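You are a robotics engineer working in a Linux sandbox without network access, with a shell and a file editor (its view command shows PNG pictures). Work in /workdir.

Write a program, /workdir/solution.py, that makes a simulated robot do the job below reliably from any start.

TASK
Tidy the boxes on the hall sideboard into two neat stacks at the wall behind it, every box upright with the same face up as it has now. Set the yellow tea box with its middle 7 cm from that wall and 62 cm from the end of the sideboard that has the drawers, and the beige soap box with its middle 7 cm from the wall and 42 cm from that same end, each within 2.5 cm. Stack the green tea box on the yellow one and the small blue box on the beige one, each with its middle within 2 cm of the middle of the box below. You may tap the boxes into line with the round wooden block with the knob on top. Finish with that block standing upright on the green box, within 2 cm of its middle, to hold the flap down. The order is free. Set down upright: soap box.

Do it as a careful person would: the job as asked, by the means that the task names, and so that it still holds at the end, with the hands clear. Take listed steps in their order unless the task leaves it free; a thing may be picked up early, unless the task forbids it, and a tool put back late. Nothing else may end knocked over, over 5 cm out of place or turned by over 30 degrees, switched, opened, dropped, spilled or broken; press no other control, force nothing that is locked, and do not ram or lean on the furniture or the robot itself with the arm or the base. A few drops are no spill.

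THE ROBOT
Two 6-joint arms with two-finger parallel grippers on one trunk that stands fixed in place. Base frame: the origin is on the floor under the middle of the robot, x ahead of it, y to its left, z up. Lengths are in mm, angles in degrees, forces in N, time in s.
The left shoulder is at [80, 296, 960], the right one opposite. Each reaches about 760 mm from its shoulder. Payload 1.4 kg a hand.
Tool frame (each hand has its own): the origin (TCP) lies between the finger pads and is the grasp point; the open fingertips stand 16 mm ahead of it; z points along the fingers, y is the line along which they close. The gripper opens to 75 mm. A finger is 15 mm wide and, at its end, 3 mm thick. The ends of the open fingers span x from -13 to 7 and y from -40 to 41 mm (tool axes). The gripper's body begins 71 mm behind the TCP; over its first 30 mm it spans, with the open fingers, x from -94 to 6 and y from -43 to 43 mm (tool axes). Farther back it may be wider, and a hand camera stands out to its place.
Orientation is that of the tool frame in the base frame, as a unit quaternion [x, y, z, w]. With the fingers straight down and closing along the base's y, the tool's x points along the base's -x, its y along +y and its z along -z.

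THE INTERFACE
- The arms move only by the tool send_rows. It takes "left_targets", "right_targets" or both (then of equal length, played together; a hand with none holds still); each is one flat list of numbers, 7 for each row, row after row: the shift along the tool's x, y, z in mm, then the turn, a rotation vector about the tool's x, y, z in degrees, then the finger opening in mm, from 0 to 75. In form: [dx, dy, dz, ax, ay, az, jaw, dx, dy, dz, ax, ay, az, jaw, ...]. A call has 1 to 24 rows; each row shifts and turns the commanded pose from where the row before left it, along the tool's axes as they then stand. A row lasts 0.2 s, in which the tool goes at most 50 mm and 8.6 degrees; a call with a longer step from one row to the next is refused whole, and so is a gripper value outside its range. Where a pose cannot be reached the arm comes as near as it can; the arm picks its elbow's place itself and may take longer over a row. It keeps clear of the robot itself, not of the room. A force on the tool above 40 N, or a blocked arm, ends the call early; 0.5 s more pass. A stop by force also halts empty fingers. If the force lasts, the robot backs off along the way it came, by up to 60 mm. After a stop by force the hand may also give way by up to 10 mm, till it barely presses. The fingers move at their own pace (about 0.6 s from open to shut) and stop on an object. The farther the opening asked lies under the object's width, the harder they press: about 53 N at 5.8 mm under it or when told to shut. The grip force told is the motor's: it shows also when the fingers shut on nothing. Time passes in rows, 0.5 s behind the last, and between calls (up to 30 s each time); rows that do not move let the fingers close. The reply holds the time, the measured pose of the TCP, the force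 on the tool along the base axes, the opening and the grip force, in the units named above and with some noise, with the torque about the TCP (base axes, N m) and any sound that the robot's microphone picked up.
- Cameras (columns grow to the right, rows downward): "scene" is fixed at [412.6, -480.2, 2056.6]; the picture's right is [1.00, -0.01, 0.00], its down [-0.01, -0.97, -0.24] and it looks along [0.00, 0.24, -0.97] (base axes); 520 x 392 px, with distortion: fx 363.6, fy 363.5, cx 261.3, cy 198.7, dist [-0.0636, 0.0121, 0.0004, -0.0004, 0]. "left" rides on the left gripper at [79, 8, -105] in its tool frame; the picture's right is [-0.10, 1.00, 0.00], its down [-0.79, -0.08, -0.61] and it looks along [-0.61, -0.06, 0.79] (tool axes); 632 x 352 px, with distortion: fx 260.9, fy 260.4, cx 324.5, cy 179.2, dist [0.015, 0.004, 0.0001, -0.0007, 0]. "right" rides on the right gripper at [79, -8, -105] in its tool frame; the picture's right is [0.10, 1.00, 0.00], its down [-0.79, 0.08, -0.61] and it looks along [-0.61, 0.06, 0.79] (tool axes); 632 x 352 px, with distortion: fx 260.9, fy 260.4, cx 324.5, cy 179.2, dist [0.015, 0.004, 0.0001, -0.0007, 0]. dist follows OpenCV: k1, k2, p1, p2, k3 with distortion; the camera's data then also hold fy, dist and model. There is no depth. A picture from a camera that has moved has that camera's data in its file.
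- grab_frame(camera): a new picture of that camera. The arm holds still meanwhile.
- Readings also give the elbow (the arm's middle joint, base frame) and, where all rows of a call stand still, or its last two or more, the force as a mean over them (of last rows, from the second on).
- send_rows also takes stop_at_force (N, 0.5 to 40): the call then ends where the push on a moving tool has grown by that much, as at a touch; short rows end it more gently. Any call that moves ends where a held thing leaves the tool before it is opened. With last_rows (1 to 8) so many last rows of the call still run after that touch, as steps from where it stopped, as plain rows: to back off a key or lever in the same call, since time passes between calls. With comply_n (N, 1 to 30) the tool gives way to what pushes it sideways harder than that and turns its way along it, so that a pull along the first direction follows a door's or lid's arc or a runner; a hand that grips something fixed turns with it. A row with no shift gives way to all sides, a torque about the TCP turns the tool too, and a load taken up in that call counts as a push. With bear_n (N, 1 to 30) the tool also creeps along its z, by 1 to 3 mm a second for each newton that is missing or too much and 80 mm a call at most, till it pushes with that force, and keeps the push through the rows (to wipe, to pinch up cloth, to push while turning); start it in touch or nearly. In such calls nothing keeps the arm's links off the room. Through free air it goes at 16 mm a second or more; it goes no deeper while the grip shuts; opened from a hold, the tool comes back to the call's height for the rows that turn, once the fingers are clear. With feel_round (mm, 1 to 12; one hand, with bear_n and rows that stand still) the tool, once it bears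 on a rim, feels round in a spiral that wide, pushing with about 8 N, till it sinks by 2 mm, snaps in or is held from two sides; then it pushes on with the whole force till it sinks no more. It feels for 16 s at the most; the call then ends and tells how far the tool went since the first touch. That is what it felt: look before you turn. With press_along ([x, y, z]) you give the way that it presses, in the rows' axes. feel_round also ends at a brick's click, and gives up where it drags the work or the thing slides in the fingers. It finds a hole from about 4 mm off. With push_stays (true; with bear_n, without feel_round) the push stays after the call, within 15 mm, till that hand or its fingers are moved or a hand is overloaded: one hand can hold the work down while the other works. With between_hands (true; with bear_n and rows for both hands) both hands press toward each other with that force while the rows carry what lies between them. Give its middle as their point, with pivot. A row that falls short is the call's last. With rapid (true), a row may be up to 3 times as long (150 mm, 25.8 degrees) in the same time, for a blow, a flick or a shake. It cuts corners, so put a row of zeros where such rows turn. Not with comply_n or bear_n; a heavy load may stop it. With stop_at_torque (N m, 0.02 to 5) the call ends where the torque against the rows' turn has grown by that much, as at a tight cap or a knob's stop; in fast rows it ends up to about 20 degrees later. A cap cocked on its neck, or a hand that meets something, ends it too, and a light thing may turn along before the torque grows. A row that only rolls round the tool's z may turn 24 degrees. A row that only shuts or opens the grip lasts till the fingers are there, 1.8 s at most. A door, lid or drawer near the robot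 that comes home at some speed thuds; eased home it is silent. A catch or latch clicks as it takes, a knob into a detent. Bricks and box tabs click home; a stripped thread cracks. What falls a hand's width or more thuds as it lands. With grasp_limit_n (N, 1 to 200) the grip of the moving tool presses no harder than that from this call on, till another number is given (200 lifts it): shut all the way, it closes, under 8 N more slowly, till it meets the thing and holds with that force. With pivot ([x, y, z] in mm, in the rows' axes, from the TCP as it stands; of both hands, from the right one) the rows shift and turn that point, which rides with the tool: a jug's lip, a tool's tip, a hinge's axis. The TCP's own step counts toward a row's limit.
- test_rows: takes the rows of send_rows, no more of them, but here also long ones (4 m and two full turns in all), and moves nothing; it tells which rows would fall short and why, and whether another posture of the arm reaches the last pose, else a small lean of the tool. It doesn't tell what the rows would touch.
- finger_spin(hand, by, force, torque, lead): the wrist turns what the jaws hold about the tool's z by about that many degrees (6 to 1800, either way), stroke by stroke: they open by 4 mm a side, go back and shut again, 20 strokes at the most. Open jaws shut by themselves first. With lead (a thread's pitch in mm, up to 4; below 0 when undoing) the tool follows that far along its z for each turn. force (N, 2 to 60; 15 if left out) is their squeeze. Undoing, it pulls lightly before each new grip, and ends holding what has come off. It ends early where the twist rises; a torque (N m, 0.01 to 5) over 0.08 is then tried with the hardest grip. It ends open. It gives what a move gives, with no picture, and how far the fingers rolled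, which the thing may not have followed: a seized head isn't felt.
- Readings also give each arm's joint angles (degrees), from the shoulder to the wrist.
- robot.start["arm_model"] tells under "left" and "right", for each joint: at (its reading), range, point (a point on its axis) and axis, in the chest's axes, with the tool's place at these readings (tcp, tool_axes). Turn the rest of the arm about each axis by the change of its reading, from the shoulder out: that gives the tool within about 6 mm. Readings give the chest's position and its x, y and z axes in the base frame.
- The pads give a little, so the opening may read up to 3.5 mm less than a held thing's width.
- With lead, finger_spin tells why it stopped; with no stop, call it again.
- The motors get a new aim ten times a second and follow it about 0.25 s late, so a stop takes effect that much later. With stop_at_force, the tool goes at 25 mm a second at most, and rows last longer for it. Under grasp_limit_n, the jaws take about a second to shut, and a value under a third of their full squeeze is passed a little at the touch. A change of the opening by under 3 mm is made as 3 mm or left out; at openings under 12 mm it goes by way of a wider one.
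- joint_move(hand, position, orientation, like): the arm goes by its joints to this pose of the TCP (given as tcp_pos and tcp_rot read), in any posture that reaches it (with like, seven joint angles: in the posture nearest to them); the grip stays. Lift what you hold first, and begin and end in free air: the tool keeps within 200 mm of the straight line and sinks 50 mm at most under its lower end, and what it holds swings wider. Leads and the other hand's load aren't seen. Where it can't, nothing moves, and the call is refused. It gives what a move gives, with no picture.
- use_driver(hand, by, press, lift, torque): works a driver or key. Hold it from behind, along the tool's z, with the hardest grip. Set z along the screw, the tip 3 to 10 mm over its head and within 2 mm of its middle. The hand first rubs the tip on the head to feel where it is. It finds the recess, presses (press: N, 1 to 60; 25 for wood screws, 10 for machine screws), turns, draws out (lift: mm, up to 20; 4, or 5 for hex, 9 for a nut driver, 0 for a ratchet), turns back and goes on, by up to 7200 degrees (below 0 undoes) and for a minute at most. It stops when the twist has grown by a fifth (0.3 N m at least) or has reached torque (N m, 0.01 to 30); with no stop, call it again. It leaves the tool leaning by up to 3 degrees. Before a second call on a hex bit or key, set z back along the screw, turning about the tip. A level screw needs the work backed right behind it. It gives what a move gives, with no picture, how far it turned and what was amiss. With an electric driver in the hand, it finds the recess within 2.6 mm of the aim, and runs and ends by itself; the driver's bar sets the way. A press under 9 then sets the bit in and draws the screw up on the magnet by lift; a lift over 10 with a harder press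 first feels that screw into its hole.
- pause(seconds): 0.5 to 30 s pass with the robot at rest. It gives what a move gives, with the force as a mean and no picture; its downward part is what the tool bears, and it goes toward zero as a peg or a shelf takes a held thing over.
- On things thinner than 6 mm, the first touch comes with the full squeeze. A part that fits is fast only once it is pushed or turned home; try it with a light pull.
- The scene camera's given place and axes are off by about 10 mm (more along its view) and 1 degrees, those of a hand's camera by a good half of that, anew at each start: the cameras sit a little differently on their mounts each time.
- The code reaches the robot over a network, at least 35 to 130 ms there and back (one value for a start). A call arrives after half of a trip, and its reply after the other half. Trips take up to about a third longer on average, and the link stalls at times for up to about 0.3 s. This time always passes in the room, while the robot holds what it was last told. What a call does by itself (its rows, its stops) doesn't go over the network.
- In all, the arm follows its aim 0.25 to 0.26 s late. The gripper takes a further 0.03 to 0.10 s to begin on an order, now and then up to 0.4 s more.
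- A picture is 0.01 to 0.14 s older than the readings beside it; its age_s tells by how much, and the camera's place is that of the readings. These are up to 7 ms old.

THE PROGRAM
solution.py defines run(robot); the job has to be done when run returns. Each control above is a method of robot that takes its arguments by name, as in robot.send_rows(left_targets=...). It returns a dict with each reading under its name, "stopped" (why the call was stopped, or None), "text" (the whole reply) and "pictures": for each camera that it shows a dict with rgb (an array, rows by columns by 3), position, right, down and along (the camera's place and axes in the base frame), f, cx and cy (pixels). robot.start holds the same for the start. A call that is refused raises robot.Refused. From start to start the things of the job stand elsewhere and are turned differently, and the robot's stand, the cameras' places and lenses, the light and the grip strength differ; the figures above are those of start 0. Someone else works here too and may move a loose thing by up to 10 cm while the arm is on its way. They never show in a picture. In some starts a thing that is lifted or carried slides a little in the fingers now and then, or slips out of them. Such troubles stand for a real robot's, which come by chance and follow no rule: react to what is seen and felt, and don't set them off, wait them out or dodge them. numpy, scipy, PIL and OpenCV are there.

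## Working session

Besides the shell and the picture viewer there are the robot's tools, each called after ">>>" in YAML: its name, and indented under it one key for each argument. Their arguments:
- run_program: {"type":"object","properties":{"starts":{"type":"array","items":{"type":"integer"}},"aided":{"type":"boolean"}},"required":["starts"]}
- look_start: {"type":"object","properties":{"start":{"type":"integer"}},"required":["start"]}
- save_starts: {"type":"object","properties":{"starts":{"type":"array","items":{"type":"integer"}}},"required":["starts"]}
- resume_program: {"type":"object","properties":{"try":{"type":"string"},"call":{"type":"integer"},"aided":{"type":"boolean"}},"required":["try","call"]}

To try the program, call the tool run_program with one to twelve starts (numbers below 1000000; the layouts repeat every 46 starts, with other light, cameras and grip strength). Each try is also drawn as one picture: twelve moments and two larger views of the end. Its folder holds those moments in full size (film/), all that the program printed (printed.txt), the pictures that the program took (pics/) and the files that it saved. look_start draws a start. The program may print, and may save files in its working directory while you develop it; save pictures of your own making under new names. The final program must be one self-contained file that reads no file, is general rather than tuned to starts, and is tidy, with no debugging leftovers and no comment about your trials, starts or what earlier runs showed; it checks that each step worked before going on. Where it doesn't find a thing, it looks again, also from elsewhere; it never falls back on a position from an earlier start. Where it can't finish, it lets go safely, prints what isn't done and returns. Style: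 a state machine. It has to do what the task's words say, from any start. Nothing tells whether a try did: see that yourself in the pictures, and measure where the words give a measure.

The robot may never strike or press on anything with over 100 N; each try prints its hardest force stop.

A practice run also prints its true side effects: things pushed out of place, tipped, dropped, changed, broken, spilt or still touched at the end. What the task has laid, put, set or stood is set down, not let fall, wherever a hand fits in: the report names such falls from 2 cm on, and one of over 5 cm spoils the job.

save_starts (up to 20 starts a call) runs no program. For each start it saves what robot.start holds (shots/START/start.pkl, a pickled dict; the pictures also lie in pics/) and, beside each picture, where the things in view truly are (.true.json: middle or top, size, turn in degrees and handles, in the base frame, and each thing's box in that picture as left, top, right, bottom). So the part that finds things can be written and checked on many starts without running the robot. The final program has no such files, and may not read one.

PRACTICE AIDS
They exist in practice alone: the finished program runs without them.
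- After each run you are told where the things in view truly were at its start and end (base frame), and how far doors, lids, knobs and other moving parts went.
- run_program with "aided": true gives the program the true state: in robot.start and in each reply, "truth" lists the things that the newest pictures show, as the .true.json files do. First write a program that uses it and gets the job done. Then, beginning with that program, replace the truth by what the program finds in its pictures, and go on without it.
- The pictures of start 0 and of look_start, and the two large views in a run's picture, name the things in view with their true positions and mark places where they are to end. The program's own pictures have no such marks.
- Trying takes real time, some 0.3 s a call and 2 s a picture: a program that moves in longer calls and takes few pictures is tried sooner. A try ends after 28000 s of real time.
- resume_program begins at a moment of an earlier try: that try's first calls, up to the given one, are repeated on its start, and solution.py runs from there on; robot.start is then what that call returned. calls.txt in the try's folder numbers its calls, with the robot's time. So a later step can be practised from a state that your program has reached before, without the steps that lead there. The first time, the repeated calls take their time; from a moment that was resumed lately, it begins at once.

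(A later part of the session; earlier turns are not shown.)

```bash
cd /workdir && wc -l src/* && cat src/40_planner.py
```

```text
   17 src/00_head.py
  125 src/10_geometry.py
  143 src/20_world.py
  108 src/30_kinematics.py
  391 src/40_planner.py
  216 src/50_vision.py
  140 src/60_scene.py
  225 src/70_arm.py
  346 src/80_machine.py
 1711 total

# -------------------------------------------------------------------- planning

HOVER = 18.0        # a carried thing stays this high above what it passes
SLIDE = 40.0        # it should clear the other things even if it slides down so far
DETOUR = 6.0        # the cost that is worth one more pick and place


def crowding(gap, wanted=10.0):
    """A cost that grows as a gap falls short of the wanted one."""
    return 3 * (np.clip(wanted - gap, 0, wanted) / wanted) ** 2


@dataclass
class Grips:
    """Tool poses in a thing's axes, each with three straight ways out and a cost."""
    tools: np.ndarray
    leads: np.ndarray
    cost: np.ndarray

    def __getitem__(self, which):
        return Grips(self.tools[which], self.leads[which], self.cost[which])

    @classmethod
    def at(cls, thing, tools):
        back = -tools[:, :3, 2]
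        level = np.cross(Z, tools[:, :3, 1])
        ways = np.stack([back, Z + 0.3 * level, 0.4 * Z + level], 1)
        ways /= norm(ways, axis=2, keepdims=True)
        lengths = np.arange(40.0, 141.0, 10.0)
        fingers = apply(tools, hand_balls(0.0)[:24, :3])
        gaps = thing.shape_distance(fingers[:, None, None]
                                    + ways[:, :, None, None] * lengths[:, None, None]).min(3)
        leads = ways * lengths[np.minimum((gaps < 20).sum(2), len(lengths) - 1)][..., None]
        pad = apply(tools, np.array([[-3.0, 0, 6]]))[:, 0]
        bite, depth = thing.half[0] + pad[:, 0], thing.face_height - pad[:, 2]
        hand = hand_balls(thing.opening)
        gap = (thing.shape_distance(apply(tools, hand[:, :3])) - hand[:, 3]).min(1)
        grips = cls(tools, leads, np.where(gap > 1, crowding(gap, 5), np.inf))
        grips.cost += (np.exp((12 - bite) / 4) + 12 * np.exp(-depth / 12)
                       + (0.5 + 10 * thing.mass) * (tools[:, 0, 3] / 35) ** 2
                       + (yaw_of(tools) / 10) ** 2 + crowding(grips.pitch(), 42))
        return grips

    @classmethod
    def of(cls, thing, skews=(0.0,)):
        """All sound grips; a skewed one turns the thing a little as it shuts."""
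        pitches = np.r_[0:36:3, 36:91:6]
        pitch, back, height, skew = np.array(list(itertools.product(
            pitches, thing.backs, thing.heights, skews)), float).T
        grips = cls.at(thing, pointing(np.c_[-back, 0 * back, height], skew, pitch))
        return grips[np.isfinite(grips.cost)]

    def pitch(self):
        return np.degrees(np.arcsin(np.clip(-self.tools[:, 2, 2], -1, 1))).round()

    def shortlist(self, cost, each):
        """Indices of the cheapest few grips of each pitch, the cheapest first."""
        order = np.argsort(cost)[:np.isfinite(cost).sum()]
        pitch = self.pitch()[order]
        return order[np.tril(pitch == pitch[:, None]).sum(1) <= each]


@dataclass
class Stance:
    """How a hand takes or leaves a thing: the thing's pose, the tool's and its way out."""
    pose: np.ndarray
    tool: np.ndarray
    lead: np.ndarray

    def outside(self):
        return shift(self.lead) @ self.tool


@dataclass
class Move:
    arm: Kinematics
    thing: Thing
    pick: Stance
    put: Stance
    cost: float
    delivers: bool              # it ends at the thing's goal
    way: np.ndarray = None

    def grip(self):
        return inv(self.put.pose) @ self.put.tool

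    def swept(self):
        """Centres and radii of the balls that the hand and the thing pass through."""
        poses = np.concatenate([line(a, b, 30) for a, b in
                                zip([self.pick.pose, *self.way], [*self.way, self.put.pose])])
        tools = np.concatenate([poses @ self.grip()] + [line(stance.tool, stance.outside(), 30)
                                                        for stance in (self.pick, self.put)])
        centres, radii = self.arm.balls(tools, self.thing.opening)
        skin = apply(poses, self.thing.skin()).reshape(-1, 3)
        centres = np.vstack([*centres, skin])
        radii = np.r_[np.tile(radii, len(tools)), np.full(len(skin), 6.0)]
        low = centres[:, 2] - radii < TOP + 130
        return centres[low], radii[low]


class Planner:
    """Chooses the next pick and place, and the ways there."""

    def __init__(self, room, things, arms, ignored=(), margin=1.0):
        self.room, self.things, self.arms = room, things, arms
        self.ignored, self.margin = ignored, margin

    def others(self, thing=None):
        return [t for t in self.things
                if t is not thing and t.pose is not None and t not in self.ignored]

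    def loose(self):
        return [t for t in self.others() if not self.room.in_place(t)]

    def fixtures(self, arm):
        return [self.room] + [a for a in self.arms if a is not arm]

    def rate(self, arm, tools, opening, things):
        """The cost of each of several series of tool poses."""
        cost = arm.strain(tools, self.margin).max(1)
        for first in range(0, len(tools), 200):
            able = first + np.flatnonzero(np.isfinite(cost[first:first + 200]))
            centres, radii = arm.balls(tools[able], opening)
            for obstacle in self.fixtures(arm) + things:
                gap = (obstacle.distance(centres) - radii).min((1, 2), initial=np.inf)
                cost[able] += np.where(gap < 4 * (self.margin - 1), np.inf, crowding(gap))
                clear = np.isfinite(cost[able])
                able, centres = able[clear], centres[clear]
        return cost

    def stances(self, arm, thing, poses, grips, things):
        """For each pose of the thing and each grip the least cost, and a maker of that stance."""
        turned = poses[:, None] @ spin(2, thing.spins)
        tools = turned[:, None] @ grips.tools[:, None]
        leads = np.einsum("psij,gkj->pgski", turned[..., :3, :3], grips.leads)
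        costs = arm.strain(tools, self.margin)[..., None] + np.zeros(3)
        able = np.isfinite(costs)
        offsets = leads[able][:, None] * np.array([0, 0, 0.5, 1])[:, None]
        offsets[:, 1] = HOVER * Z
        trials = shift(offsets) @ tools[np.nonzero(able)[:3]][:, None]
        costs[able] = self.rate(arm, trials, thing.opening, things)
        costs += (0, 0.7, 1.5)

        def stance(p, g):
            s, k = np.unravel_index(costs[p, g].argmin(), costs.shape[2:])
            return Stance(turned[p, s], tools[p, g, s], leads[p, g, s, k])
        return costs.min((2, 3)), stance

    def goals(self, thing):
        """Poses at the thing's goal and their costs; some of its tolerance may buy reach."""
        if thing.support is None:
            short, yaw = np.array([(4, 0), (8, 0), (12, 0), (16, 0), (12, 10), (12, -10),
                                   (16, 10), (16, -10), (16, 20), (16, -20)], float).T
            short = np.maximum(short, self.setback())
        else:
            short = np.array([0.0, 4.0, 8.0, 11.0])
            yaw = yaw_of(thing.support.pose) if self.room.in_place(thing.support) else 0.0
        cost = (short / 8) ** 2 + (0 if thing.support else 0.8 * abs(yaw))
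        return standing(self.room.goal(thing) - short[:, None] * X, yaw), cost

    def setback(self):
        """How much farther from the wall the stacks must stand for the block to get on top."""
        block = self.things[-1]
        place = self.room.goal(block) + (block.heights[1] + HOVER) * Z
        for setback in (4.0, 8.0, 12.0):
            place[0] = self.room.wall - FROM_WALL - setback
            tools = pointing(place, np.array(block.spins), 12 if setback < 10 else 0)
            if any(np.isfinite(arm.strain(tools)).any() for arm in self.arms):
                return setback
        return 16.0

    def moves(self, thing, grips, targets, target_cost, delivers):
        """The cheapest moves of the thing to each of the targets, the cheapest first."""
        found = []
        for arm in self.arms:
            cost, pick = self.stances(arm, thing, thing.pose[None], grips, self.others(thing))
            cost = cost[0] + grips.cost
            chosen = grips.shortlist(cost, 12 if delivers else 2)
            total, put = self.stances(arm, thing, targets, grips[chosen], self.others(thing))
            total += cost[chosen] + target_cost[:, None]
            found += [Move(arm, thing, pick(0, chosen[g]), put(p, g), total[p, g], delivers)
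                      for p in range(len(targets))
                      for g in grips[chosen].shortlist(total[p], 1)[:3]]
        return sorted(found, key=lambda move: move.cost)

    def deliveries(self, thing):
        return self.moves(thing, Grips.of(thing), *self.goals(thing), delivers=True)

    def parkings(self, thing, spots, cost):
        return self.moves(thing, Grips.of(thing, thing.skews), spots, cost, delivers=False)

    def free_spots(self, thing, kept_clear=()):
        """Poses on the sideboard clear of the other things and of some moves, and their costs."""
        room = self.room
        x, y = np.meshgrid(np.arange(room.wall - DEPTH + thing.half[0] + 20, room.wall - 150, 25),
                           np.arange(room.end - LENGTH + 100, room.end - 80, 30))
        places = np.c_[x.ravel(), y.ravel(), np.full(x.size, TOP)]
        skin = thing.skin() + places[:, None]
        gap = np.min([t.distance(skin).min(1) for t in self.others(thing)], 0, initial=500)
        for centres, radii in (move.swept() for move in kept_clear):
            gap = np.minimum(gap, (thing.shape_distance(centres - places[:, None]) - radii).min(1))
        cost = (crowding(gap, 50) + norm(places - place_of(thing.pose), axis=1) / 90
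                + norm(places - room.goal(thing), axis=1) / 150)
        between = np.linspace(place_of(thing.pose), places, 12) + 10 * Z
        cost += 4 * np.any([t.distance(between) < thing.half[1] / 2 for t in self.others(thing)],
                           (0, 1))
        for other in self.loose():
            if other is not thing and other.support is None:
                aside = abs(places[:, 1] - room.goal(other)[1]) - thing.half[1]
                cost += crowding(aside - 40, 40)
        return standing(places[gap > 18]), cost[gap > 18]

    def handy_spots(self, thing, kept_clear=()):
        """The best free spots, their costs, and the least cost of going on from any to the goal."""
        spots, cost = self.free_spots(thing, kept_clear)
        grips = Grips.of(thing)
        goals, goal_cost = self.goals(thing)
        placed = [t for t in self.others(thing) if self.room.in_place(t)]
        onward = np.full(len(spots), 50.0)
        for arm in self.arms:
            put = self.stances(arm, thing, goals, grips, placed)[0] + goal_cost[:, None]
            put = put.min(0) + grips.cost
            chosen = grips.shortlist(put, 1)[:5]
            pick = self.stances(arm, thing, spots, grips[chosen], self.others(thing))[0]
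            onward = np.minimum(onward, (pick + put[chosen]).min(1, initial=np.inf))
        best = np.argsort(cost + onward)[:50]
        return spots[best], (cost + onward)[best], onward.min(initial=50.0)

    def rate_load(self, thing, poses):
        """The cost of a thing passing through poses; it may start out close to another one."""
        skin, cost = apply(poses, thing.skin()), 0.0
        for other in self.others(thing):
            gaps = other.distance(skin).min(1)
            if gaps.min() < min(2 + 4 * self.margin, gaps[0] - 1):
                return np.inf
            cost += 0.3 * crowding(gaps - 6).sum()
            if other is not thing.support:
                cost += 0.5 * (other.distance(skin - SLIDE * Z).min(1) < 0).sum()
        return cost

    def route(self, arm, thing, grip, start, end):
        """The cheapest way to carry a thing, as its poses, and the cost; low ways are cheap.

        The way ends above the goal; the pose before that is short of the stack.
        """
        first = np.r_[place_of(start), yaw_of(start)]
        above = np.r_[place_of(end) + HOVER * Z, first[3] + wrap(yaw_of(end) - first[3])]
        gate = above - end[:, 0] * (thing.size[0] + 25) * (end[2, 3] > TOP + 10)
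        ways = []
        for height, dx, dy, bends, turns in itertools.product(
                (0, 75, 115, 145), (0, -50, 50, -100, 100, 150), (0, -70, 70),
                ((0.5, 0.5), (0, 1)), ((0, 0), (0.5, 0.5), (1, 1))):
            level = max(TOP + HOVER + height, first[2])
            vias = first + np.c_[bends, bends, bends, turns] * (gate - first) + (dx, dy, 0, 0)
            way = np.vstack([first, first, vias, gate, gate, above])
            way[1:5, 2] = level, level, level, max(level, gate[2])
            ways.append(way)
        ways = np.array(ways)
        legs = norm(np.diff(ways[..., :3], axis=1), axis=2)
        drop = (ways[:, 1:, 2] + ways[:, :-1, 2]) / 2 - TOP
        overhang = np.maximum(self.room.wall - DEPTH + thing.half[0] - ways[..., 0].min(1), 0)
        prices = (legs * (1 + (drop / 40) ** 2)).sum(1) / 300 + overhang / 10
        prices -= prices.min()
        best = (None, np.inf)
        for i in np.argsort(prices.round(3), kind="stable"):
            if prices[i] > best[1]:
                break
            points = np.vstack([np.linspace(a, b, int(norm((b - a) * (1, 1, 1, 2)) / 14) + 2)
                                for a, b in zip(ways[i], ways[i, 1:])])
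            poses = standing(points[:, :3], points[:, 3])
            cost = prices[i] + self.rate_load(thing, poses)
            if cost < best[1]:
                cost += self.rate(arm, poses[None] @ grip, thing.waist, self.others(thing))[0]
            if cost < best[1]:
                best = (standing(ways[i, :, :3], ways[i, :, 3]), cost)
        return best

    def transit(self, arm, start, end, opening):
        """Joint angles along a clear way of the empty hand between two tool poses, or None."""
        obstacles = self.fixtures(arm) + self.others()
        best = (None, np.inf)
        for rise, back in ((0, 0), (40, 0), (20, 60), (80, 0), (80, 60), (130, 0), (130, 100)):
            for first, last in ((0, 1), (1, 0), (1, 1)) if rise else ((0, 0),):
                offset = np.array([-back, 0, rise])
                leave = line(start, shift(first * offset) @ start)
                arrive = line(shift(last * offset) @ end, end)
                if not np.isfinite(arm.strain(np.r_[leave[2:], arrive], 0.3)).all():
                    continue
                leave, arrive = arm.joints_for(leave), arm.joints_for(arrive)
                joints = np.r_[leave, np.linspace(leave[-1], arrive[0], 30), arrive]
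                centres, radii = arm.balls(arm.tool_at(joints), opening)
                gaps = np.min([(o.distance(centres) - radii).min(1) for o in obstacles], 0)
                cost = crowding(gaps, 30).sum() / 3 + (rise + back) * (first + last) / 150
                if gaps.min() > min(4, gaps[0] - 1, gaps[-1] - 1) and cost < best[1]:
                    best = (joints, cost)
        return best[0]

    def descent(self, arm, tool, opening):
        """Poses a short step apart that lead straight down to one, if possible from over the things."""
        centres, radii = arm.balls(tool, opening)
        rise = max(TOP + 115 - (centres[:, 2] - radii).min(), 0)
        tools = shift(np.linspace(rise, 0, int(np.ceil(rise / 50)) + 1)[:, None] * Z) @ tool
        while len(tools) > 1 and not (np.isfinite(arm.strain(tools[:-1], 0.5)).all()
                                      and self.transit(arm, arm.tool(), tools[0], opening) is not None):
            tools = tools[1:]
        return tools

    def workable(self, moves):
        """The best of the first few moves that have clear ways."""
        best = None
        for move in moves[:12]:
            if best and move.cost > best.cost - 2:
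                break
            arm, thing, pick = move.arm, move.thing, move.pick
            move.way, price = self.route(arm, thing, move.grip(),
                                         shift(HOVER * Z) @ pick.pose, move.put.pose)
            move.cost += price
            if move.cost < (best.cost if best else np.inf) and self.transit(
                    arm, arm.tool_at(arm.home), pick.outside(), thing.opening) is not None:
                best = move
        return best

    def unhindered(self, options):
        """The best move if no loose thing were in the way."""
        planner = Planner(self.room, self.things, self.arms, self.loose(), self.margin)
        return planner.workable(options(planner))

    def arrange(self, options, kept_clear=()):
        """The best of some moves or, if that pays, one that clears the way for them."""
        move = self.workable(options(self))
        ideal = self.unhindered(options)
        if ideal is None or len(kept_clear) > 1 or move and move.cost < ideal.cost + DETOUR:
            return move
        kept_clear = (*kept_clear, ideal)
        centres, radii = ideal.swept()
        gaps = {t: (t.distance(centres) - radii).min() for t in self.loose()
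                if all(t is not m.thing for m in kept_clear)}
        for thing in sorted(gaps, key=gaps.get):
            if gaps[thing] < 8:
                spots, cost, _ = self.handy_spots(thing, kept_clear)
                aside = self.arrange(lambda p: p.parkings(thing, spots, cost), kept_clear)
                if aside:
                    return aside
        return move

    def next_move(self):
        """A move that puts a thing in place or that makes this possible, or None."""
        for thing in reversed(self.loose()):
            if thing.pose[2, 3] > TOP + 20 and any(t.bears(thing) for t in self.loose()):
                spots, cost, _ = self.handy_spots(thing)
                return self.arrange(lambda p: p.parkings(thing, spots, cost))
        for thing in self.loose():
            if thing.support and not self.room.in_place(thing.support):
                continue
            ideal = self.unhindered(lambda p: p.deliveries(thing))
            spots, cost, onward = self.handy_spots(thing)
            move = None
            if (ideal.cost if ideal else 50) > onward + DETOUR + 2:
                move = self.arrange(lambda p: p.parkings(thing, spots, cost))
            move = move or self.arrange(lambda p: p.deliveries(thing))
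            if move:
                return move
        return None

    def onward(self, move, grip):
        """The rest of a move for the grip as it truly is, else a way to a free spot, or None.

        The thing may lean a little if the hand cannot keep it upright. With too
        little of it left between the pads it is not taken along a high way.
        """
        arm, thing = move.arm, move.thing
        leans = np.array([0, 3, -3, 6, -6])
        grips = Grips.at(thing, shift(place_of(grip)) @ spin(1, leans) @ shift(-place_of(grip)) @ grip)
        start = standing(place_of(thing.pose), yaw_of(thing.pose))
        safe = thing.face_height - grip[2, 3] > 9 or move.way[:, 2, 3].max() < TOP + 50
        spots, spot_cost = self.free_spots(thing)
        options = [(np.r_[spots, [shift((TOP - start[2, 3]) * Z) @ start]], np.r_[spot_cost, 8], False)]
        if safe and not move.delivers:
            options.insert(0, (move.put.pose[None], np.zeros(1), False))
        elif safe and (thing.support is None or self.room.in_place(thing.support)):
            options.insert(0, (*self.goals(thing), True))
        for targets, target_cost, delivers in options:
            cost, put = self.stances(arm, thing, targets, grips, self.others(thing))
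            cost += target_cost[:, None] + 0.4 * abs(leans)
            for best in np.argsort(cost, None)[:min(np.isfinite(cost).sum(), 10)]:
                p, g = np.unravel_index(best, cost.shape)
                way, price = self.route(arm, thing, grips.tools[g], start, put(p, g).pose)
                if way is not None:
                    return Move(arm, thing, move.pick, put(p, g), cost[p, g] + price, delivers, way)
        return None
```

```bash
cd /workdir && cat src/80_machine.py
```

```text
# ------------------------------------------------------------ the state machine

class State(Enum):
    UNFOLD = auto()
    SURVEY = auto()
    SEARCH = auto()
    CALIBRATE = auto()
    CHOOSE = auto()
    APPROACH = auto()
    ALIGN = auto()
    GRASP = auto()
    LIFT = auto()
    CARRY = auto()
    LOWER = auto()
    SET_DOWN = auto()
    RELEASE = auto()
    WITHDRAW = auto()
    RECOVER = auto()
    VERIFY = auto()
    GIVE_UP = auto()
    DONE = auto()


class Job:
    """Each state is the method of its name, which gives the next state."""
    LIMITS = {State.CHOOSE: 26, State.APPROACH: 6, State.SEARCH: 4, State.RECOVER: 10}

    def __init__(self, robot):
        self.robot = robot
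        self.arms = [Arm(robot, "left"), Arm(robot, "right")]
        self.things = things_of_the_job()
        self.room = self.camera = None      # the sideboard and the scene camera's true pose
        self.visits = dict.fromkeys(State, 0)
        self.move = None                    # the pick and place in hand
        self.grip = None                    # the tool's pose in the axes of the held thing

    def run(self):
        state = State.UNFOLD
        while state is not State.DONE:
            self.visits[state] += 1
            if self.visits[state] > self.LIMITS.get(state, np.inf):
                state = State.GIVE_UP
            try:
                state = getattr(self, state.name.lower())()
            except (Interrupted, self.robot.Refused):
                state = State.DONE if state is State.GIVE_UP else State.RECOVER

    # Helpers

    @property
    def arm(self):
        return self.move.arm

    @property
    def thing(self):
        return self.move.thing

    @property
    def planner(self):
        return Planner(self.room, self.things, self.arms)

    def known(self, but=None):
        return [t for t in self.things if t.pose is not None and t is not but]

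    def travel(self, arm, tool):
        """Take an empty hand to a pose; False if there is no clear way."""
        way = self.planner.transit(arm, arm.tool(), tool, arm.opening)
        if way is not None:
            arm.follow([way], pace=36)
        return way is not None

    def go_home(self, arm):
        if not (self.room and self.travel(arm, arm.tool_at(arm.home))):
            arm.move([shift(max(TOP + 130 - arm.tool()[2, 3], 0) * Z) @ arm.tool()], pace=24)
            arm.follow([np.linspace(arm.joints, arm.home, 30)], pace=30)
        arm.rest()

    def look(self, arm, sought=None):
        return arm.locate(arm.picture(), self.room, self.known(), sought=sought)

    def overview(self):
        view = View(self.robot.grab_frame(camera="scene")["pictures"]["scene"])
        overview = Overview(view, self.camera if self.room else view.pose,
                            [arm.screen() for arm in self.arms], self.room)
        if self.room is None:
            overview.find_sideboard()
            self.room, self.camera = overview.room, overview.camera
        return overview

    def seek(self, overview):
        """Look for the things whose places are unknown, the most colourful first."""
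        for thing in sorted(self.things, key=lambda t: -norm(t.colour[:2])):
            if thing.pose is None:
                thing.pose = overview.find(thing, self.known())

    def disturbed(self, overview, but=None):
        """Whether the overview shows that things have been moved; follows them.

        A thing that is not found at all may just stand in the arm's shadow, so that
        counts only the first time that the hand comes for something.
        """
        moved = False
        for thing in reversed(self.known(but)):
            pose = overview.find(thing, self.known(thing))
            if pose is None:
                moved |= self.visits[State.APPROACH] == 1
            elif norm(place_of(pose) - place_of(thing.pose)) > 10:
                thing.pose, thing.accepted, moved = pose, False, True
        return moved

    def pick_tool(self, outside=0.0):
        """The tool's pose for the grip, or that share of the way out, by the thing's last pose."""
        pick = self.move.pick
        spun = wrap(yaw_of(self.thing.pose) - yaw_of(pick.pose), 180)
        pose = standing(place_of(self.thing.pose), yaw_of(pick.pose) + spun * self.thing.cornered)
        return pose @ inv(pick.pose) @ shift(outside * pick.lead) @ pick.tool

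    def holds(self):
        return (self.grip is not None
                and self.thing.neck - 9 < self.arm.width < self.thing.waist + 14)

    def look_at_load(self):
        """Measure how the thing sits in the fingers, and where the hand and the others are."""
        arm, thing = self.arm, self.thing
        view = arm.picture()
        self.grip[2, 3] = max(self.grip[2, 3], thing.lowest_grip(arm.width))
        grip = arm.locate_held(view, self.room, thing, self.grip)
        if grip is not None:
            self.grip = grip
        thing.pose = arm.tool() @ inv(self.grip)
        overview = self.overview()
        self.disturbed(overview, but=thing)
        arm.locate(view, self.room, self.known(thing), held=thing)
        thing.pose = arm.tool() @ inv(self.grip)
        pose, proof, _ = overview.check(thing, thing.pose, self.known(thing))
        if proof > overview.PROOF:
            arm.correct((place_of(pose) - place_of(thing.pose)) * (0.4, 0.8, 0))
            thing.pose = arm.tool() @ inv(self.grip)

    # States

    def unfold(self):
        for arm in self.arms:
            self.go_home(arm)
        return State.SURVEY

    def survey(self):
        """Find the sideboard and every thing from above."""
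        overview = self.overview()
        if self.room is None:
            return State.SEARCH
        for thing in reversed(self.known()):
            thing.pose = overview.find(thing, self.known(thing))
        self.seek(overview)
        if len(self.known()) < len(self.things):
            return State.SEARCH
        for thing in self.things:
            thing.accepted = self.room.in_place(thing)
        return State.CHOOSE if self.visits[State.CALIBRATE] else State.CALIBRATE

    def search(self):
        """Look again with each arm elsewhere, from above and through the hand's camera."""
        for arm, inward in itertools.product(self.arms, (200, -60)):
            place = (330, arm.shoulder[1] + arm.side * inward, TOP + 290)
            lookout = arm.joints_for(pointing(place, arm.side * inward / 12, 55))
            arm.follow([np.linspace(arm.joints, lookout, 30)], pace=36)
            overview = self.overview()
            if self.room:
                self.seek(overview)
                view = arm.picture()
                arm.locate(view, self.room, self.known())
                self.seek(Overview(view, arm.camera_at(arm.joints),
                                   [arm.finger_screen(arm.tool())], self.room))
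            arm.follow([np.linspace(arm.joints, arm.home, 30)], pace=36)
            if len(self.known()) == len(self.things):
                return State.CHOOSE if self.visits[State.CALIBRATE] else State.CALIBRATE
        return State.SURVEY

    def calibrate(self):
        """Learn each arm's errors from a few views of the things."""
        for arm in self.arms:
            view = arm.picture()
            arm.find_fingers(view)
            arm.locate(view, self.room, self.known())
            nearest = sorted(self.known(), key=lambda t: abs(t.middle()[1] - arm.shoulder[1]))
            target = np.mean([t.middle() for t in nearest[:2]], 0)
            for distance, yaw, pitch in ((130, -15, 62), (60, 25, 42)):
                tool = (standing((*target[:2], TOP + 175), arm.side * yaw)
                        @ pointing(-distance * X, 0, pitch))
                if self.travel(arm, tool):
                    self.look(arm)
            self.go_home(arm)
        return State.SURVEY

    def choose(self):
        if all(self.room.in_place(t) for t in self.things):
            return State.VERIFY
        self.move = (self.planner.next_move()
                     or Planner(self.room, self.things, self.arms, margin=0.5).next_move())
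        return State.APPROACH if self.move else State.GIVE_UP

    def approach(self):
        """Come down before the thing in steps, checking that nothing has been moved meanwhile."""
        arm, thing = self.arm, self.thing
        arm.opening = thing.opening
        first, *steps = self.planner.descent(arm, self.pick_tool(outside=1), thing.opening)
        if not self.travel(arm, first) or self.disturbed(self.overview()):
            return State.WITHDRAW
        for tool in steps:
            arm.move([tool], pace=16)
            if self.disturbed(self.overview()):
                return State.WITHDRAW
        return State.ALIGN

    def align(self):
        """Bring the open fingers to the thing's end, guided by the hand's camera."""
        arm, thing = self.arm, self.thing
        mouth = 1 - 12 / norm(self.move.pick.lead)
        for attempt in range(4):
            before = place_of(thing.pose)
            if self.look(arm, thing).get(thing, 0) < 0.4:
                break
            if attempt and norm(place_of(thing.pose) - before) < 4:
                arm.settle(self.pick_tool(mouth), (6, 1.5, 8))
                return State.GRASP
            arm.move([self.pick_tool(mouth)], pace=10)
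        self.go_home(arm)
        thing.pose = None
        return State.SURVEY

    def grasp(self):
        arm, thing = self.arm, self.thing
        arm.move([self.pick_tool()], pace=12)
        if self.look(arm, thing).get(thing, 1) < 0.25:
            return State.RELEASE
        arm.settle(self.pick_tool(), (3, 2, 3))
        grip = self.move.grip() @ inv(self.pick_tool()) @ arm.tool()
        self.grip = spin(2, -yaw_of(grip)) @ grip
        self.grip[1, 3] = 0.0
        arm.set_opening(0, grasp_limit_n=thing.squeeze)
        return State.LIFT if self.holds() else State.RELEASE

    def lift(self):
        arm, thing = self.arm, self.thing
        arm.carry(thing.mass, apply(inv(self.grip), thing.half[None] * Z)[0])
        arm.move([shift(HOVER * Z) @ arm.tool()], pace=8)
        self.visits[State.APPROACH] = self.visits[State.CARRY] = 0
        return State.CARRY

    def carry(self):
        """Check the load and the scene, then go one stage: before the stack, or above the goal."""
        arm, thing = self.arm, self.thing
        self.look_at_load()
        if not self.holds():
            return State.RECOVER
        planner = Planner(self.room, self.things, self.arms, margin=0.3)
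        move = planner.onward(self.move, self.grip) if self.visits[State.CARRY] < 9 else None
        if move is None:
            return State.LOWER
        self.move = move
        before, above = (stride(pose @ move.grip(), arm.tool()) for pose in move.way[-2:])
        if above < 25:
            return State.SET_DOWN
        tools = (move.way[-1:] if before < 25 else move.way[:-1]) @ move.grip()
        arm.move(tools)
        arm.settle(tools[-1], (6, 5, 6))
        return State.CARRY

    def lower(self):
        """With no sound way on, bring the thing down where it is."""
        arm, thing = self.arm, self.thing
        outline = apply(thing.pose, thing.skin())
        level = max([TOP] + [t.height() for t in self.known(thing)
                             if t.distance(outline * (1, 1, 0) + t.middle() * Z).min() < 0])
        drop = level - apply(thing.pose, thing.corners)[:, 2].min()
        arm.carry(0.0)
        arm.move([shift(drop * Z) @ arm.tool()], pace=8)
        thing.pose = standing((*place_of(thing.pose)[:2], level), yaw_of(thing.pose))
        return State.RELEASE

    def set_down(self):
        arm, thing, pose = self.arm, self.thing, self.move.put.pose
        tool = self.move.put.tool
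        arm.settle(shift(HOVER * Z) @ tool, (5, 2.5, 5))
        arm.move([shift(4 * Z) @ tool], pace=6)
        arm.carry(0.0)
        for depth in (2, 6):
            arm.move([shift(-depth * Z) @ tool], pace=4)
            if arm.tool()[2, 3] < tool[2, 3] + 2.5:
                break
        held = arm.tool() @ inv(self.grip)
        thing.pose = standing((*place_of(held)[:2], pose[2, 3]), yaw_of(held))
        return State.RELEASE

    def release(self):
        """Open the fingers, draw them straight out, and look at what they have left."""
        arm = self.arm
        arm.carry(0.0)
        arm.set_opening(self.thing.opening)
        self.grip = None
        stance = min(self.move.pick, self.move.put,
                     key=lambda s: norm(place_of(s.tool) - place_of(arm.tool())))
        arm.move([shift(stance.lead) @ arm.tool()], pace=12)
        self.look(arm, self.thing)
        return State.WITHDRAW

    def withdraw(self):
        self.go_home(self.arm)
        return State.SURVEY

    def recover(self):
        """After a stop or a loss: go on with what is still held, or clear the hands away."""
        if self.holds():
            return State.CARRY
        if self.grip is not None:
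            arm, thing = self.arm, self.thing
            arm.carry(0.0)
            arm.set_opening(75)
            self.grip = None
            arm.move([shift(50 * Z) @ arm.tool() @ shift(-70 * Z)], pace=12)
            thing.pose = None
        return State.UNFOLD

    def verify(self):
        """Look at the stacks from the side as well."""
        for base in (t for t in self.things if t.support is None):
            arm = min(self.arms, key=lambda a: abs(a.shoulder[1] - base.middle()[1]))
            if self.travel(arm, pointing(base.middle() + (-250, 0, 130), 0, 10)):
                self.look(arm)
            self.go_home(arm)
        return State.DONE if all(self.room.in_place(t) for t in self.things) else State.SURVEY

    def give_up(self):
        """Say what is left, let go safely and clear the hands away."""
        left = [t.name for t in self.things if not (self.room and self.room.in_place(t))]
        print("Not done, these are not in place:", ", ".join(left))
        if self.holds():
            self.lower()
            self.release()
        self.unfold()
        return State.DONE


def run(robot):
    Job(robot).run()
```

```bash
cd /workdir && cat src/00_head.py src/10_geometry.py src/20_world.py src/30_kinematics.py
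```

```text
"""Tidy the boxes on the hall sideboard into two stacks at the wall.

A state machine picks and places one thing at a time. The things are found by
fitting their outlines to the pictures; the same fits calibrate the arms. A
planner chooses hand, grip and route, and first sets a thing aside where it is
in the way or has to be turned. Lengths are in mm, angles in degrees.
"""
import itertools
from dataclasses import dataclass, field
from enum import Enum, auto
from functools import cached_property

import cv2
import numpy as np
from scipy.spatial import ConvexHull
from scipy.spatial.transform import Rotation


# ------------------------------------------------------------------ geometry

X, Y, Z = np.eye(3)
inv = np.linalg.inv
norm = np.linalg.norm


def spin(axis, angle):
    """Poses turned by the given angles about axis 0, 1 or 2."""
    angle = np.radians(angle)
    i, j = (axis + 1) % 3, (axis + 2) % 3
    pose = np.tile(np.eye(4), np.shape(angle) + (1, 1))
    pose[..., i, i] = pose[..., j, j] = np.cos(angle)
    pose[..., j, i] = np.sin(angle)
    pose[..., i, j] = -pose[..., j, i]
    return pose


def shift(offset):
    """Poses shifted by the given offsets."""
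    pose = np.tile(np.eye(4), np.shape(offset)[:-1] + (1, 1))
    pose[..., :3, 3] = offset
    return pose


def standing(place, yaw=0.0):
    return shift(place) @ spin(2, yaw)


def pointing(place, yaw, pitch):
    """Tool pose whose fingers point `pitch` below the level and close level."""
    return standing(place, yaw) @ spin(1, 90.0 + np.asarray(pitch))


def place_of(pose):
    return pose[..., :3, 3]


def yaw_of(pose):
    return np.degrees(np.arctan2(-pose[..., 0, 1], pose[..., 1, 1]))


def tilt_of(pose):
    return np.degrees(np.arccos(np.clip(pose[2, 2], -1, 1)))


def wrap(angle, period=360.0):
    return (angle + period / 2) % period - period / 2


def apply(pose, points):
    return points @ np.swapaxes(pose[..., :3, :3], -1, -2) + pose[..., None, :3, 3]


def nudge(pose, twist):
    """The pose shifted by twist[:3] and turned about its origin by twist[3:]."""
    moved = shift(twist[:3]) @ pose
    moved[:3, :3] = Rotation.from_rotvec(twist[3:], degrees=True).as_matrix() @ pose[:3, :3]
    return moved


def twist_between(start, end):
    """The twist that nudges one pose into the other."""
    turn = Rotation.from_matrix(end[:3, :3] @ start[:3, :3].T).as_rotvec(degrees=True)
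    return np.r_[place_of(end) - place_of(start), turn]


def line(start, end, step=10.0):
    """Poses along the straight way between two poses."""
    twist = twist_between(start, end)
    count = int(max(norm(twist[:3]), 4 * norm(twist[3:])) / step) + 2
    return np.array([nudge(start, twist * t) for t in np.linspace(0, 1, count)])


def corner_distance(a, b):
    """Signed distance from the quadrant in which both coordinates are negative."""
    return np.sqrt(np.maximum(a, 0) ** 2 + np.maximum(b, 0) ** 2) + np.minimum(np.maximum(a, b), 0)


def block_distance(points, half, rounding=0.0):
    """Signed distance from a centred block whose upright edges may be rounded."""
    x, y, z = (abs(points[..., i]) - half[i] for i in range(3))
    return corner_distance(corner_distance(x + rounding, y + rounding) - rounding, z)


def corners(low, high):
    return np.array(list(itertools.product(*zip(low, high))), float)


def lathe(profile):
    angles = np.radians(np.arange(0, 360, 15))
    return [(r * np.cos(a), r * np.sin(a), z) for r, z in profile for a in angles]


class Solid:
    """The convex hull of some points."""

    def __init__(self, points, creased=True):
        points = np.asarray(points, float)
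        hull = ConvexHull(points)
        faces = hull.equations
        edges = [(np.delete(hull.simplices[i], k), i, j)
                 for i, around in enumerate(hull.neighbors) for k, j in enumerate(around)
                 if i < j and faces[i, :3] @ faces[j, :3] < 0.9999]
        self.planes = np.unique(faces.round(6), axis=0)
        self.ends = points[[edge[0] for edge in edges]]
        self.sides = faces[[edge[1:] for edge in edges]]
        self.sharp = creased & ((self.sides[:, 0, :3] * self.sides[:, 1, :3]).sum(1) < 0.5)

    def visible_edges(self, eye):
        facing = self.sides[..., :3] @ eye + self.sides[..., 3]
        rim = (facing[:, 0] > 0) != (facing[:, 1] > 0)
        crease = self.sharp & (facing.min(1) > 0.08 * norm(eye - self.ends.mean(1), axis=1))
        return self.ends[rim | crease]

    def hides(self, eye, points, grow):
        """Which lines of sight from the eye to the points pass through the solid."""
        a = self.planes[:, :3] @ eye + self.planes[:, 3] - grow
        b = points @ self.planes[:, :3].T + self.planes[:, 3] - grow
        cut = a / np.where(abs(a - b) < 1e-9, 1e-9, a - b)
        enter = np.where(a > b, cut, 0).max(1)
        leave = np.where(a > b, 1, np.where(a > 0, -1, np.where(b > 0, cut, 1))).min(1)
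        return enter < leave - 1e-6


# ------------------------------------------------------ the things and the room

TOP = 890.0                         # height of the sideboard's top
DEPTH, LENGTH = 420.0, 1120.0       # its size, from the wall and from the drawer end
FROM_WALL = 70.0                    # where the middle of a stack belongs
PLACE_TOLERANCE, STACK_TOLERANCE = 25.0, 20.0


@dataclass(eq=False)
class Thing:
    """A loose thing. Its pose is the middle of its foot, with x along its length."""
    name: str
    size: tuple
    mass: float                     # kg
    colour: tuple                   # of its top against the wood: log R/G, log B/G, log light
    opening: float                  # of the fingers round it
    squeeze: float
    backs: tuple                    # grip points: how far short of its middle ...
    heights: tuple                  # ... and how high
    from_end: float = None          # its goal: so far from the drawer end ...
    support: "Thing" = None         # ... or on this thing
    pose: np.ndarray = None
    accepted: bool = False          # it was in place when last seen
    cornered = True
    rings = ()                      # heights and radii of circles in its outline
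    spins = (0.0, 180.0)
    skews = (0.0, -12.0, 12.0, -24.0, 24.0)

    def __post_init__(self):
        self.half = np.array(self.size) / 2
        self.corners = corners(self.half * (-1, -1, 0), self.half * (1, 1, 2))
        self.solids = [Solid(self.corners)]
        self.waist = self.neck = self.size[1]       # its width at a grip, and the least
        self.face_height = self.size[2]

    def shape_distance(self, points):
        return block_distance(points - self.half * Z, self.half)

    def distance(self, points):
        return self.shape_distance((points - place_of(self.pose)) @ self.pose[:3, :3])

    def lowest_grip(self, width):
        """The least height at which fingers so far apart can hold it."""
        return 0.0

    def skin(self):
        """Points round its sides."""
        along = np.linspace(-1, 1, int(self.size[0] / 20) + 2)
        rim = [(a, b) for a in along for b in (-1, 1)] + [(-1, 0), (1, 0)]
        return np.array([(a, b, c) for a, b in rim for c in (0, 1)]) * self.half

    def face(self):
        """Points on the face that is seen from above."""
        x, y = np.meshgrid(*(np.arange(4 - half, half - 3, 4) for half in self.half[:2]))
        points = np.c_[x.ravel(), y.ravel(), np.full(x.size, self.face_height)]
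        return points[self.shape_distance(points - 15 * Z) < -3]

    def middle(self):
        return place_of(self.pose) + self.pose[:3, 2] * self.half[2]

    def height(self):
        return apply(self.pose, self.corners)[:, 2].max()

    def bears(self, other):
        """Whether the other thing stands on this one."""
        foot = place_of(other.pose)
        return other is not self and foot[2] > self.height() - 10 and self.distance(foot) < 5


class Block(Thing):
    """The round wooden block with a knob on top."""
    cornered = False
    rings = ((50, 29), (93, 17.5))
    spins = tuple(np.arange(0.0, 360.0, 15.0))
    skews = (0.0,)

    def __post_init__(self):
        super().__post_init__()
        self.solids = [Solid(lathe([(28.5, 0), (28.5, 50)]))]
        self.solids += [Solid(lathe(profile), creased=False) for profile in (
            [(27, 50), (11, 60)], [(12, 55), (12, 88)], [(11, 81), (17, 90), (16.5, 96), (11, 101)])]
        self.neck = 24.0
        self.face_height = 55.0

    def shape_distance(self, points):
        return np.minimum(block_distance(points - 27 * Z, (29, 29, 27), 29),
                          block_distance(points - 78 * Z, (17.5, 17.5, 24), 17.5))

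    def lowest_grip(self, width):
        return 72.0 if width < 45 else 0.0

    def skin(self):
        return np.array(lathe([(29, 0), (29, 50)]))[::2]


def things_of_the_job():
    """The things, in the order in which they are best put in place."""
    soap = Thing("beige soap box", (92, 42, 60), 0.25, (-0.24, 0.37, 0.65), 75, 30,
                 (0, 10, 20, 28), (30, 38, 45, 51), from_end=420)
    blue = Thing("small blue box", (66, 26, 100), 0.03, (-0.68, 1.09, 0.05), 58, 15,
                 (0, 10, 18), (52, 64, 75, 85), support=soap)
    yellow = Thing("yellow tea box", (120, 62, 72), 0.05, (-0.24, -0.5, 0.44), 75, 15,
                   (0, 14, 28, 40), (34, 43, 51, 60), from_end=620)
    green = Thing("green tea box", (120, 62, 72), 0.05, (-0.88, 0.04, 0.13), 75, 15,
                  (0, 14, 28, 40), (34, 43, 51, 60), support=yellow)
    block = Block("wooden block", (58, 58, 102), 0.14, (-0.17, 0.29, 0.59), 75, 25,
                  (0,), (20, 25, 30, 36, 42), support=green)
    return [soap, blue, yellow, green, block]


class Room:
    """The sideboard, the walls round it and the robot's own stand."""

    def __init__(self, wall, end):
        self.wall, self.end = wall, end

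    def distance(self, points):
        x, y = points[..., 0], points[..., 1]
        walls = np.minimum(self.wall - x, np.minimum(self.end - y, y - self.end + LENGTH + 100))
        top = block_distance(points - (self.wall, self.end, 0), (DEPTH, LENGTH, TOP))
        return np.minimum.reduce([walls, top, block_distance(points, (185, 420, 925))])

    def goal(self, thing):
        """Where the middle of the thing's foot belongs."""
        below = thing.support
        if below is None:
            return np.array([self.wall - FROM_WALL, self.end - thing.from_end, TOP])
        foot = place_of(below.pose) if self.in_place(below) else self.goal(below)
        return foot + below.size[2] * Z

    def miss(self, thing):
        return norm((thing.middle() - self.goal(thing))[:2])

    def in_place(self, thing):
        """Whether the thing stands upright at its goal, with some tolerance to spare."""
        if thing.pose is None or thing.support and not self.in_place(thing.support):
            return False
        spare = 1.5 if thing.accepted else 4.5
        tolerance = STACK_TOLERANCE if thing.support else PLACE_TOLERANCE
        return (self.miss(thing) < tolerance - spare and tilt_of(thing.pose) < 10
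                and abs(thing.pose[2, 3] - self.goal(thing)[2]) < 10)


# -------------------------------------------------------------------- the arms

UPPER_ARM, FOREARM, WRIST = 264.0, np.hypot(245.0, 60.0), 74.0
ELBOW_CRANK = np.degrees(np.arctan2(60.0, 245.0))
FLANGE_TO_TCP = np.array([44.0, 0.0, 166.2])
JOINT_LOW = np.array([-148.0, -88.0, 2.0, -88.0, 12.0, -118.0])
JOINT_HIGH = np.array([173.0, 118.0, 175.0, 88.0, 168.0, 118.0])
# Sections of a finger in tool axes: z, x of its back, thickness.
FINGER = ((16, -13, 3), (4, -19, 5), (-10, -30, 8), (-25, -45, 15), (-45, -73, 24), (-62, -94, 28))


def hand_balls(opening):
    """Balls (x, y, z, radius) that fill the hand, with the clearance that each part needs."""
    balls = [(x, side * (opening + thick) / 2, min(z, 14.5), thick / 2)
             for z, back, thick in FINGER for side in (-1, 1)
             for x in np.linspace(back + thick / 2, 7 - thick / 2, 3)]
    balls += [(x, y, -78, 16) for x in (-82, -44, -6) for y in (-38, -13, 13, 38)]
    balls += [(-44, 0, z, 42) for z in (-120, -160, -200)]
    balls += [(30, 0, -112, 18), (55, 0, -112, 18), (83, -8, -110, 23), (83, 8, -110, 23)]
    return np.array(balls, float)


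class Kinematics:
    """An arm's geometry and what is known about its errors.

    The errors are six joint offsets, a shift of the shoulder, a shift of the hand
    and a twist of its camera. Joint angles are always those that the motors read.
    """
    PRIOR = np.array([1.5, 1.5, 1.5, 4.5, 2.5, 1.5, 20, 20, 15, 6, 4, 8, 5, 5, 5, 1, 1, 1])

    def __init__(self, name, mount):
        self.name = name
        self.side = -1 if name == "left" else 1
        self.shoulder = np.array([60.0, -300.0 * self.side, 960.0])
        self.mount = mount
        self.errors = np.zeros(len(self.PRIOR))
        self.covariance = np.diag(self.PRIOR ** 2)
        self.home = self.inverse(pointing((275, -300 * self.side, 1075), 0, 40))[0]

    def chain(self, joints):
        """Poses of the elbow, the wrist and the tool of the ideal arm."""
        a, b, c, d, e, f = np.moveaxis(joints, -1, 0)
        elbow = (standing(self.shoulder, self.side * a) @ shift(20 * X)
                 @ spin(1, b) @ shift(UPPER_ARM * Z))
        wrist = elbow @ spin(1, c) @ shift((-60, 0, 245))
        tool = (wrist @ spin(1, d) @ shift(WRIST * Z) @ spin(0, self.side * (e - 90))
                @ spin(2, self.side * f) @ shift(FLANGE_TO_TCP))
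        return elbow, wrist, tool

    def inverse(self, tool):
        """Joint angles of the ideal arm, and by how much it could still stretch."""
        axes = tool[..., :3, :3]
        x, y, z = np.moveaxis(place_of(tool) - axes @ FLANGE_TO_TCP - self.shoulder, -1, 0)
        swing = np.arctan2(y, x)
        cos, sin = np.cos(swing)[..., None], np.sin(swing)[..., None]
        outward = cos * axes[..., 0, :] + sin * axes[..., 1, :]
        across = cos * axes[..., 1, :] - sin * axes[..., 0, :]
        dip = np.arctan2(outward[..., 2], axes[..., 2, 2]) % (2 * np.pi)
        out, up = np.hypot(x, y) - 20 - WRIST * np.sin(dip), z - WRIST * np.cos(dip)
        span = np.hypot(out, up)
        bend = np.arccos(np.clip((span ** 2 - UPPER_ARM ** 2 - FOREARM ** 2)
                                 / (2 * UPPER_ARM * FOREARM), -1, 1))
        lean = np.arctan2(out, up) - np.arctan2(FOREARM * np.sin(bend),
                                                UPPER_ARM + FOREARM * np.cos(bend))
        joints = np.degrees(np.stack([
            self.side * swing, lean, bend, dip - lean - bend,
            -self.side * np.arcsin(np.clip(across[..., 2], -1, 1)),
            self.side * np.arctan2(across[..., 0], across[..., 1])], -1))
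        return joints + (0, 0, ELBOW_CRANK, -ELBOW_CRANK, 90, 0), UPPER_ARM + FOREARM - span

    def tool_at(self, joints, errors=None):
        errors = self.errors if errors is None else errors
        return shift(errors[6:9]) @ self.chain(joints + errors[:6])[2] @ shift(errors[9:12])

    def camera_at(self, joints, errors=None):
        errors = self.errors if errors is None else errors
        return self.tool_at(joints, errors) @ nudge(self.mount, errors[12:])

    def solve(self, tool):
        """Joint angles that truly bring the tool to a pose, and the stretch left."""
        joints, slack = self.inverse(shift(-self.errors[6:9]) @ tool @ shift(-self.errors[9:12]))
        return joints - self.errors[:6], slack

    def joints_for(self, tool):
        return self.solve(tool)[0]

    def strain(self, tool, margin=1.0):
        """A cost that grows toward the limits of the arm and is infinite within a margin of them."""
        joints, slack = self.solve(tool)
        play = np.minimum(joints - JOINT_LOW, JOINT_HIGH - joints).min(-1)
        cost = 4 * np.exp(-np.maximum(slack, 0) / 14) + 3 * np.exp(-np.maximum(play, 0) / 6)
        return np.where((slack > 6 * margin) & (play > 3 * margin), cost, np.inf)

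    def balls(self, tool, opening):
        """Centres and radii of balls that fill the hand and the forearm."""
        hand = hand_balls(opening)
        elbow, wrist, _ = self.chain(self.joints_for(tool) + self.errors[:6])
        share = np.linspace(0, 1, 5)[:, None]
        forearm = (place_of(elbow)[..., None, :] * share
                   + place_of(wrist)[..., None, :] * (1 - share) + self.errors[6:9])
        return (np.concatenate([apply(tool, hand[:, :3]), forearm], -2),
                np.r_[hand[:, 3], np.full(5, 50.0)])

    def distance(self, points):
        """Distance from this arm while it waits at home."""
        return block_distance(points - (130, -300 * self.side, 1180), (170, 90, 200))
```

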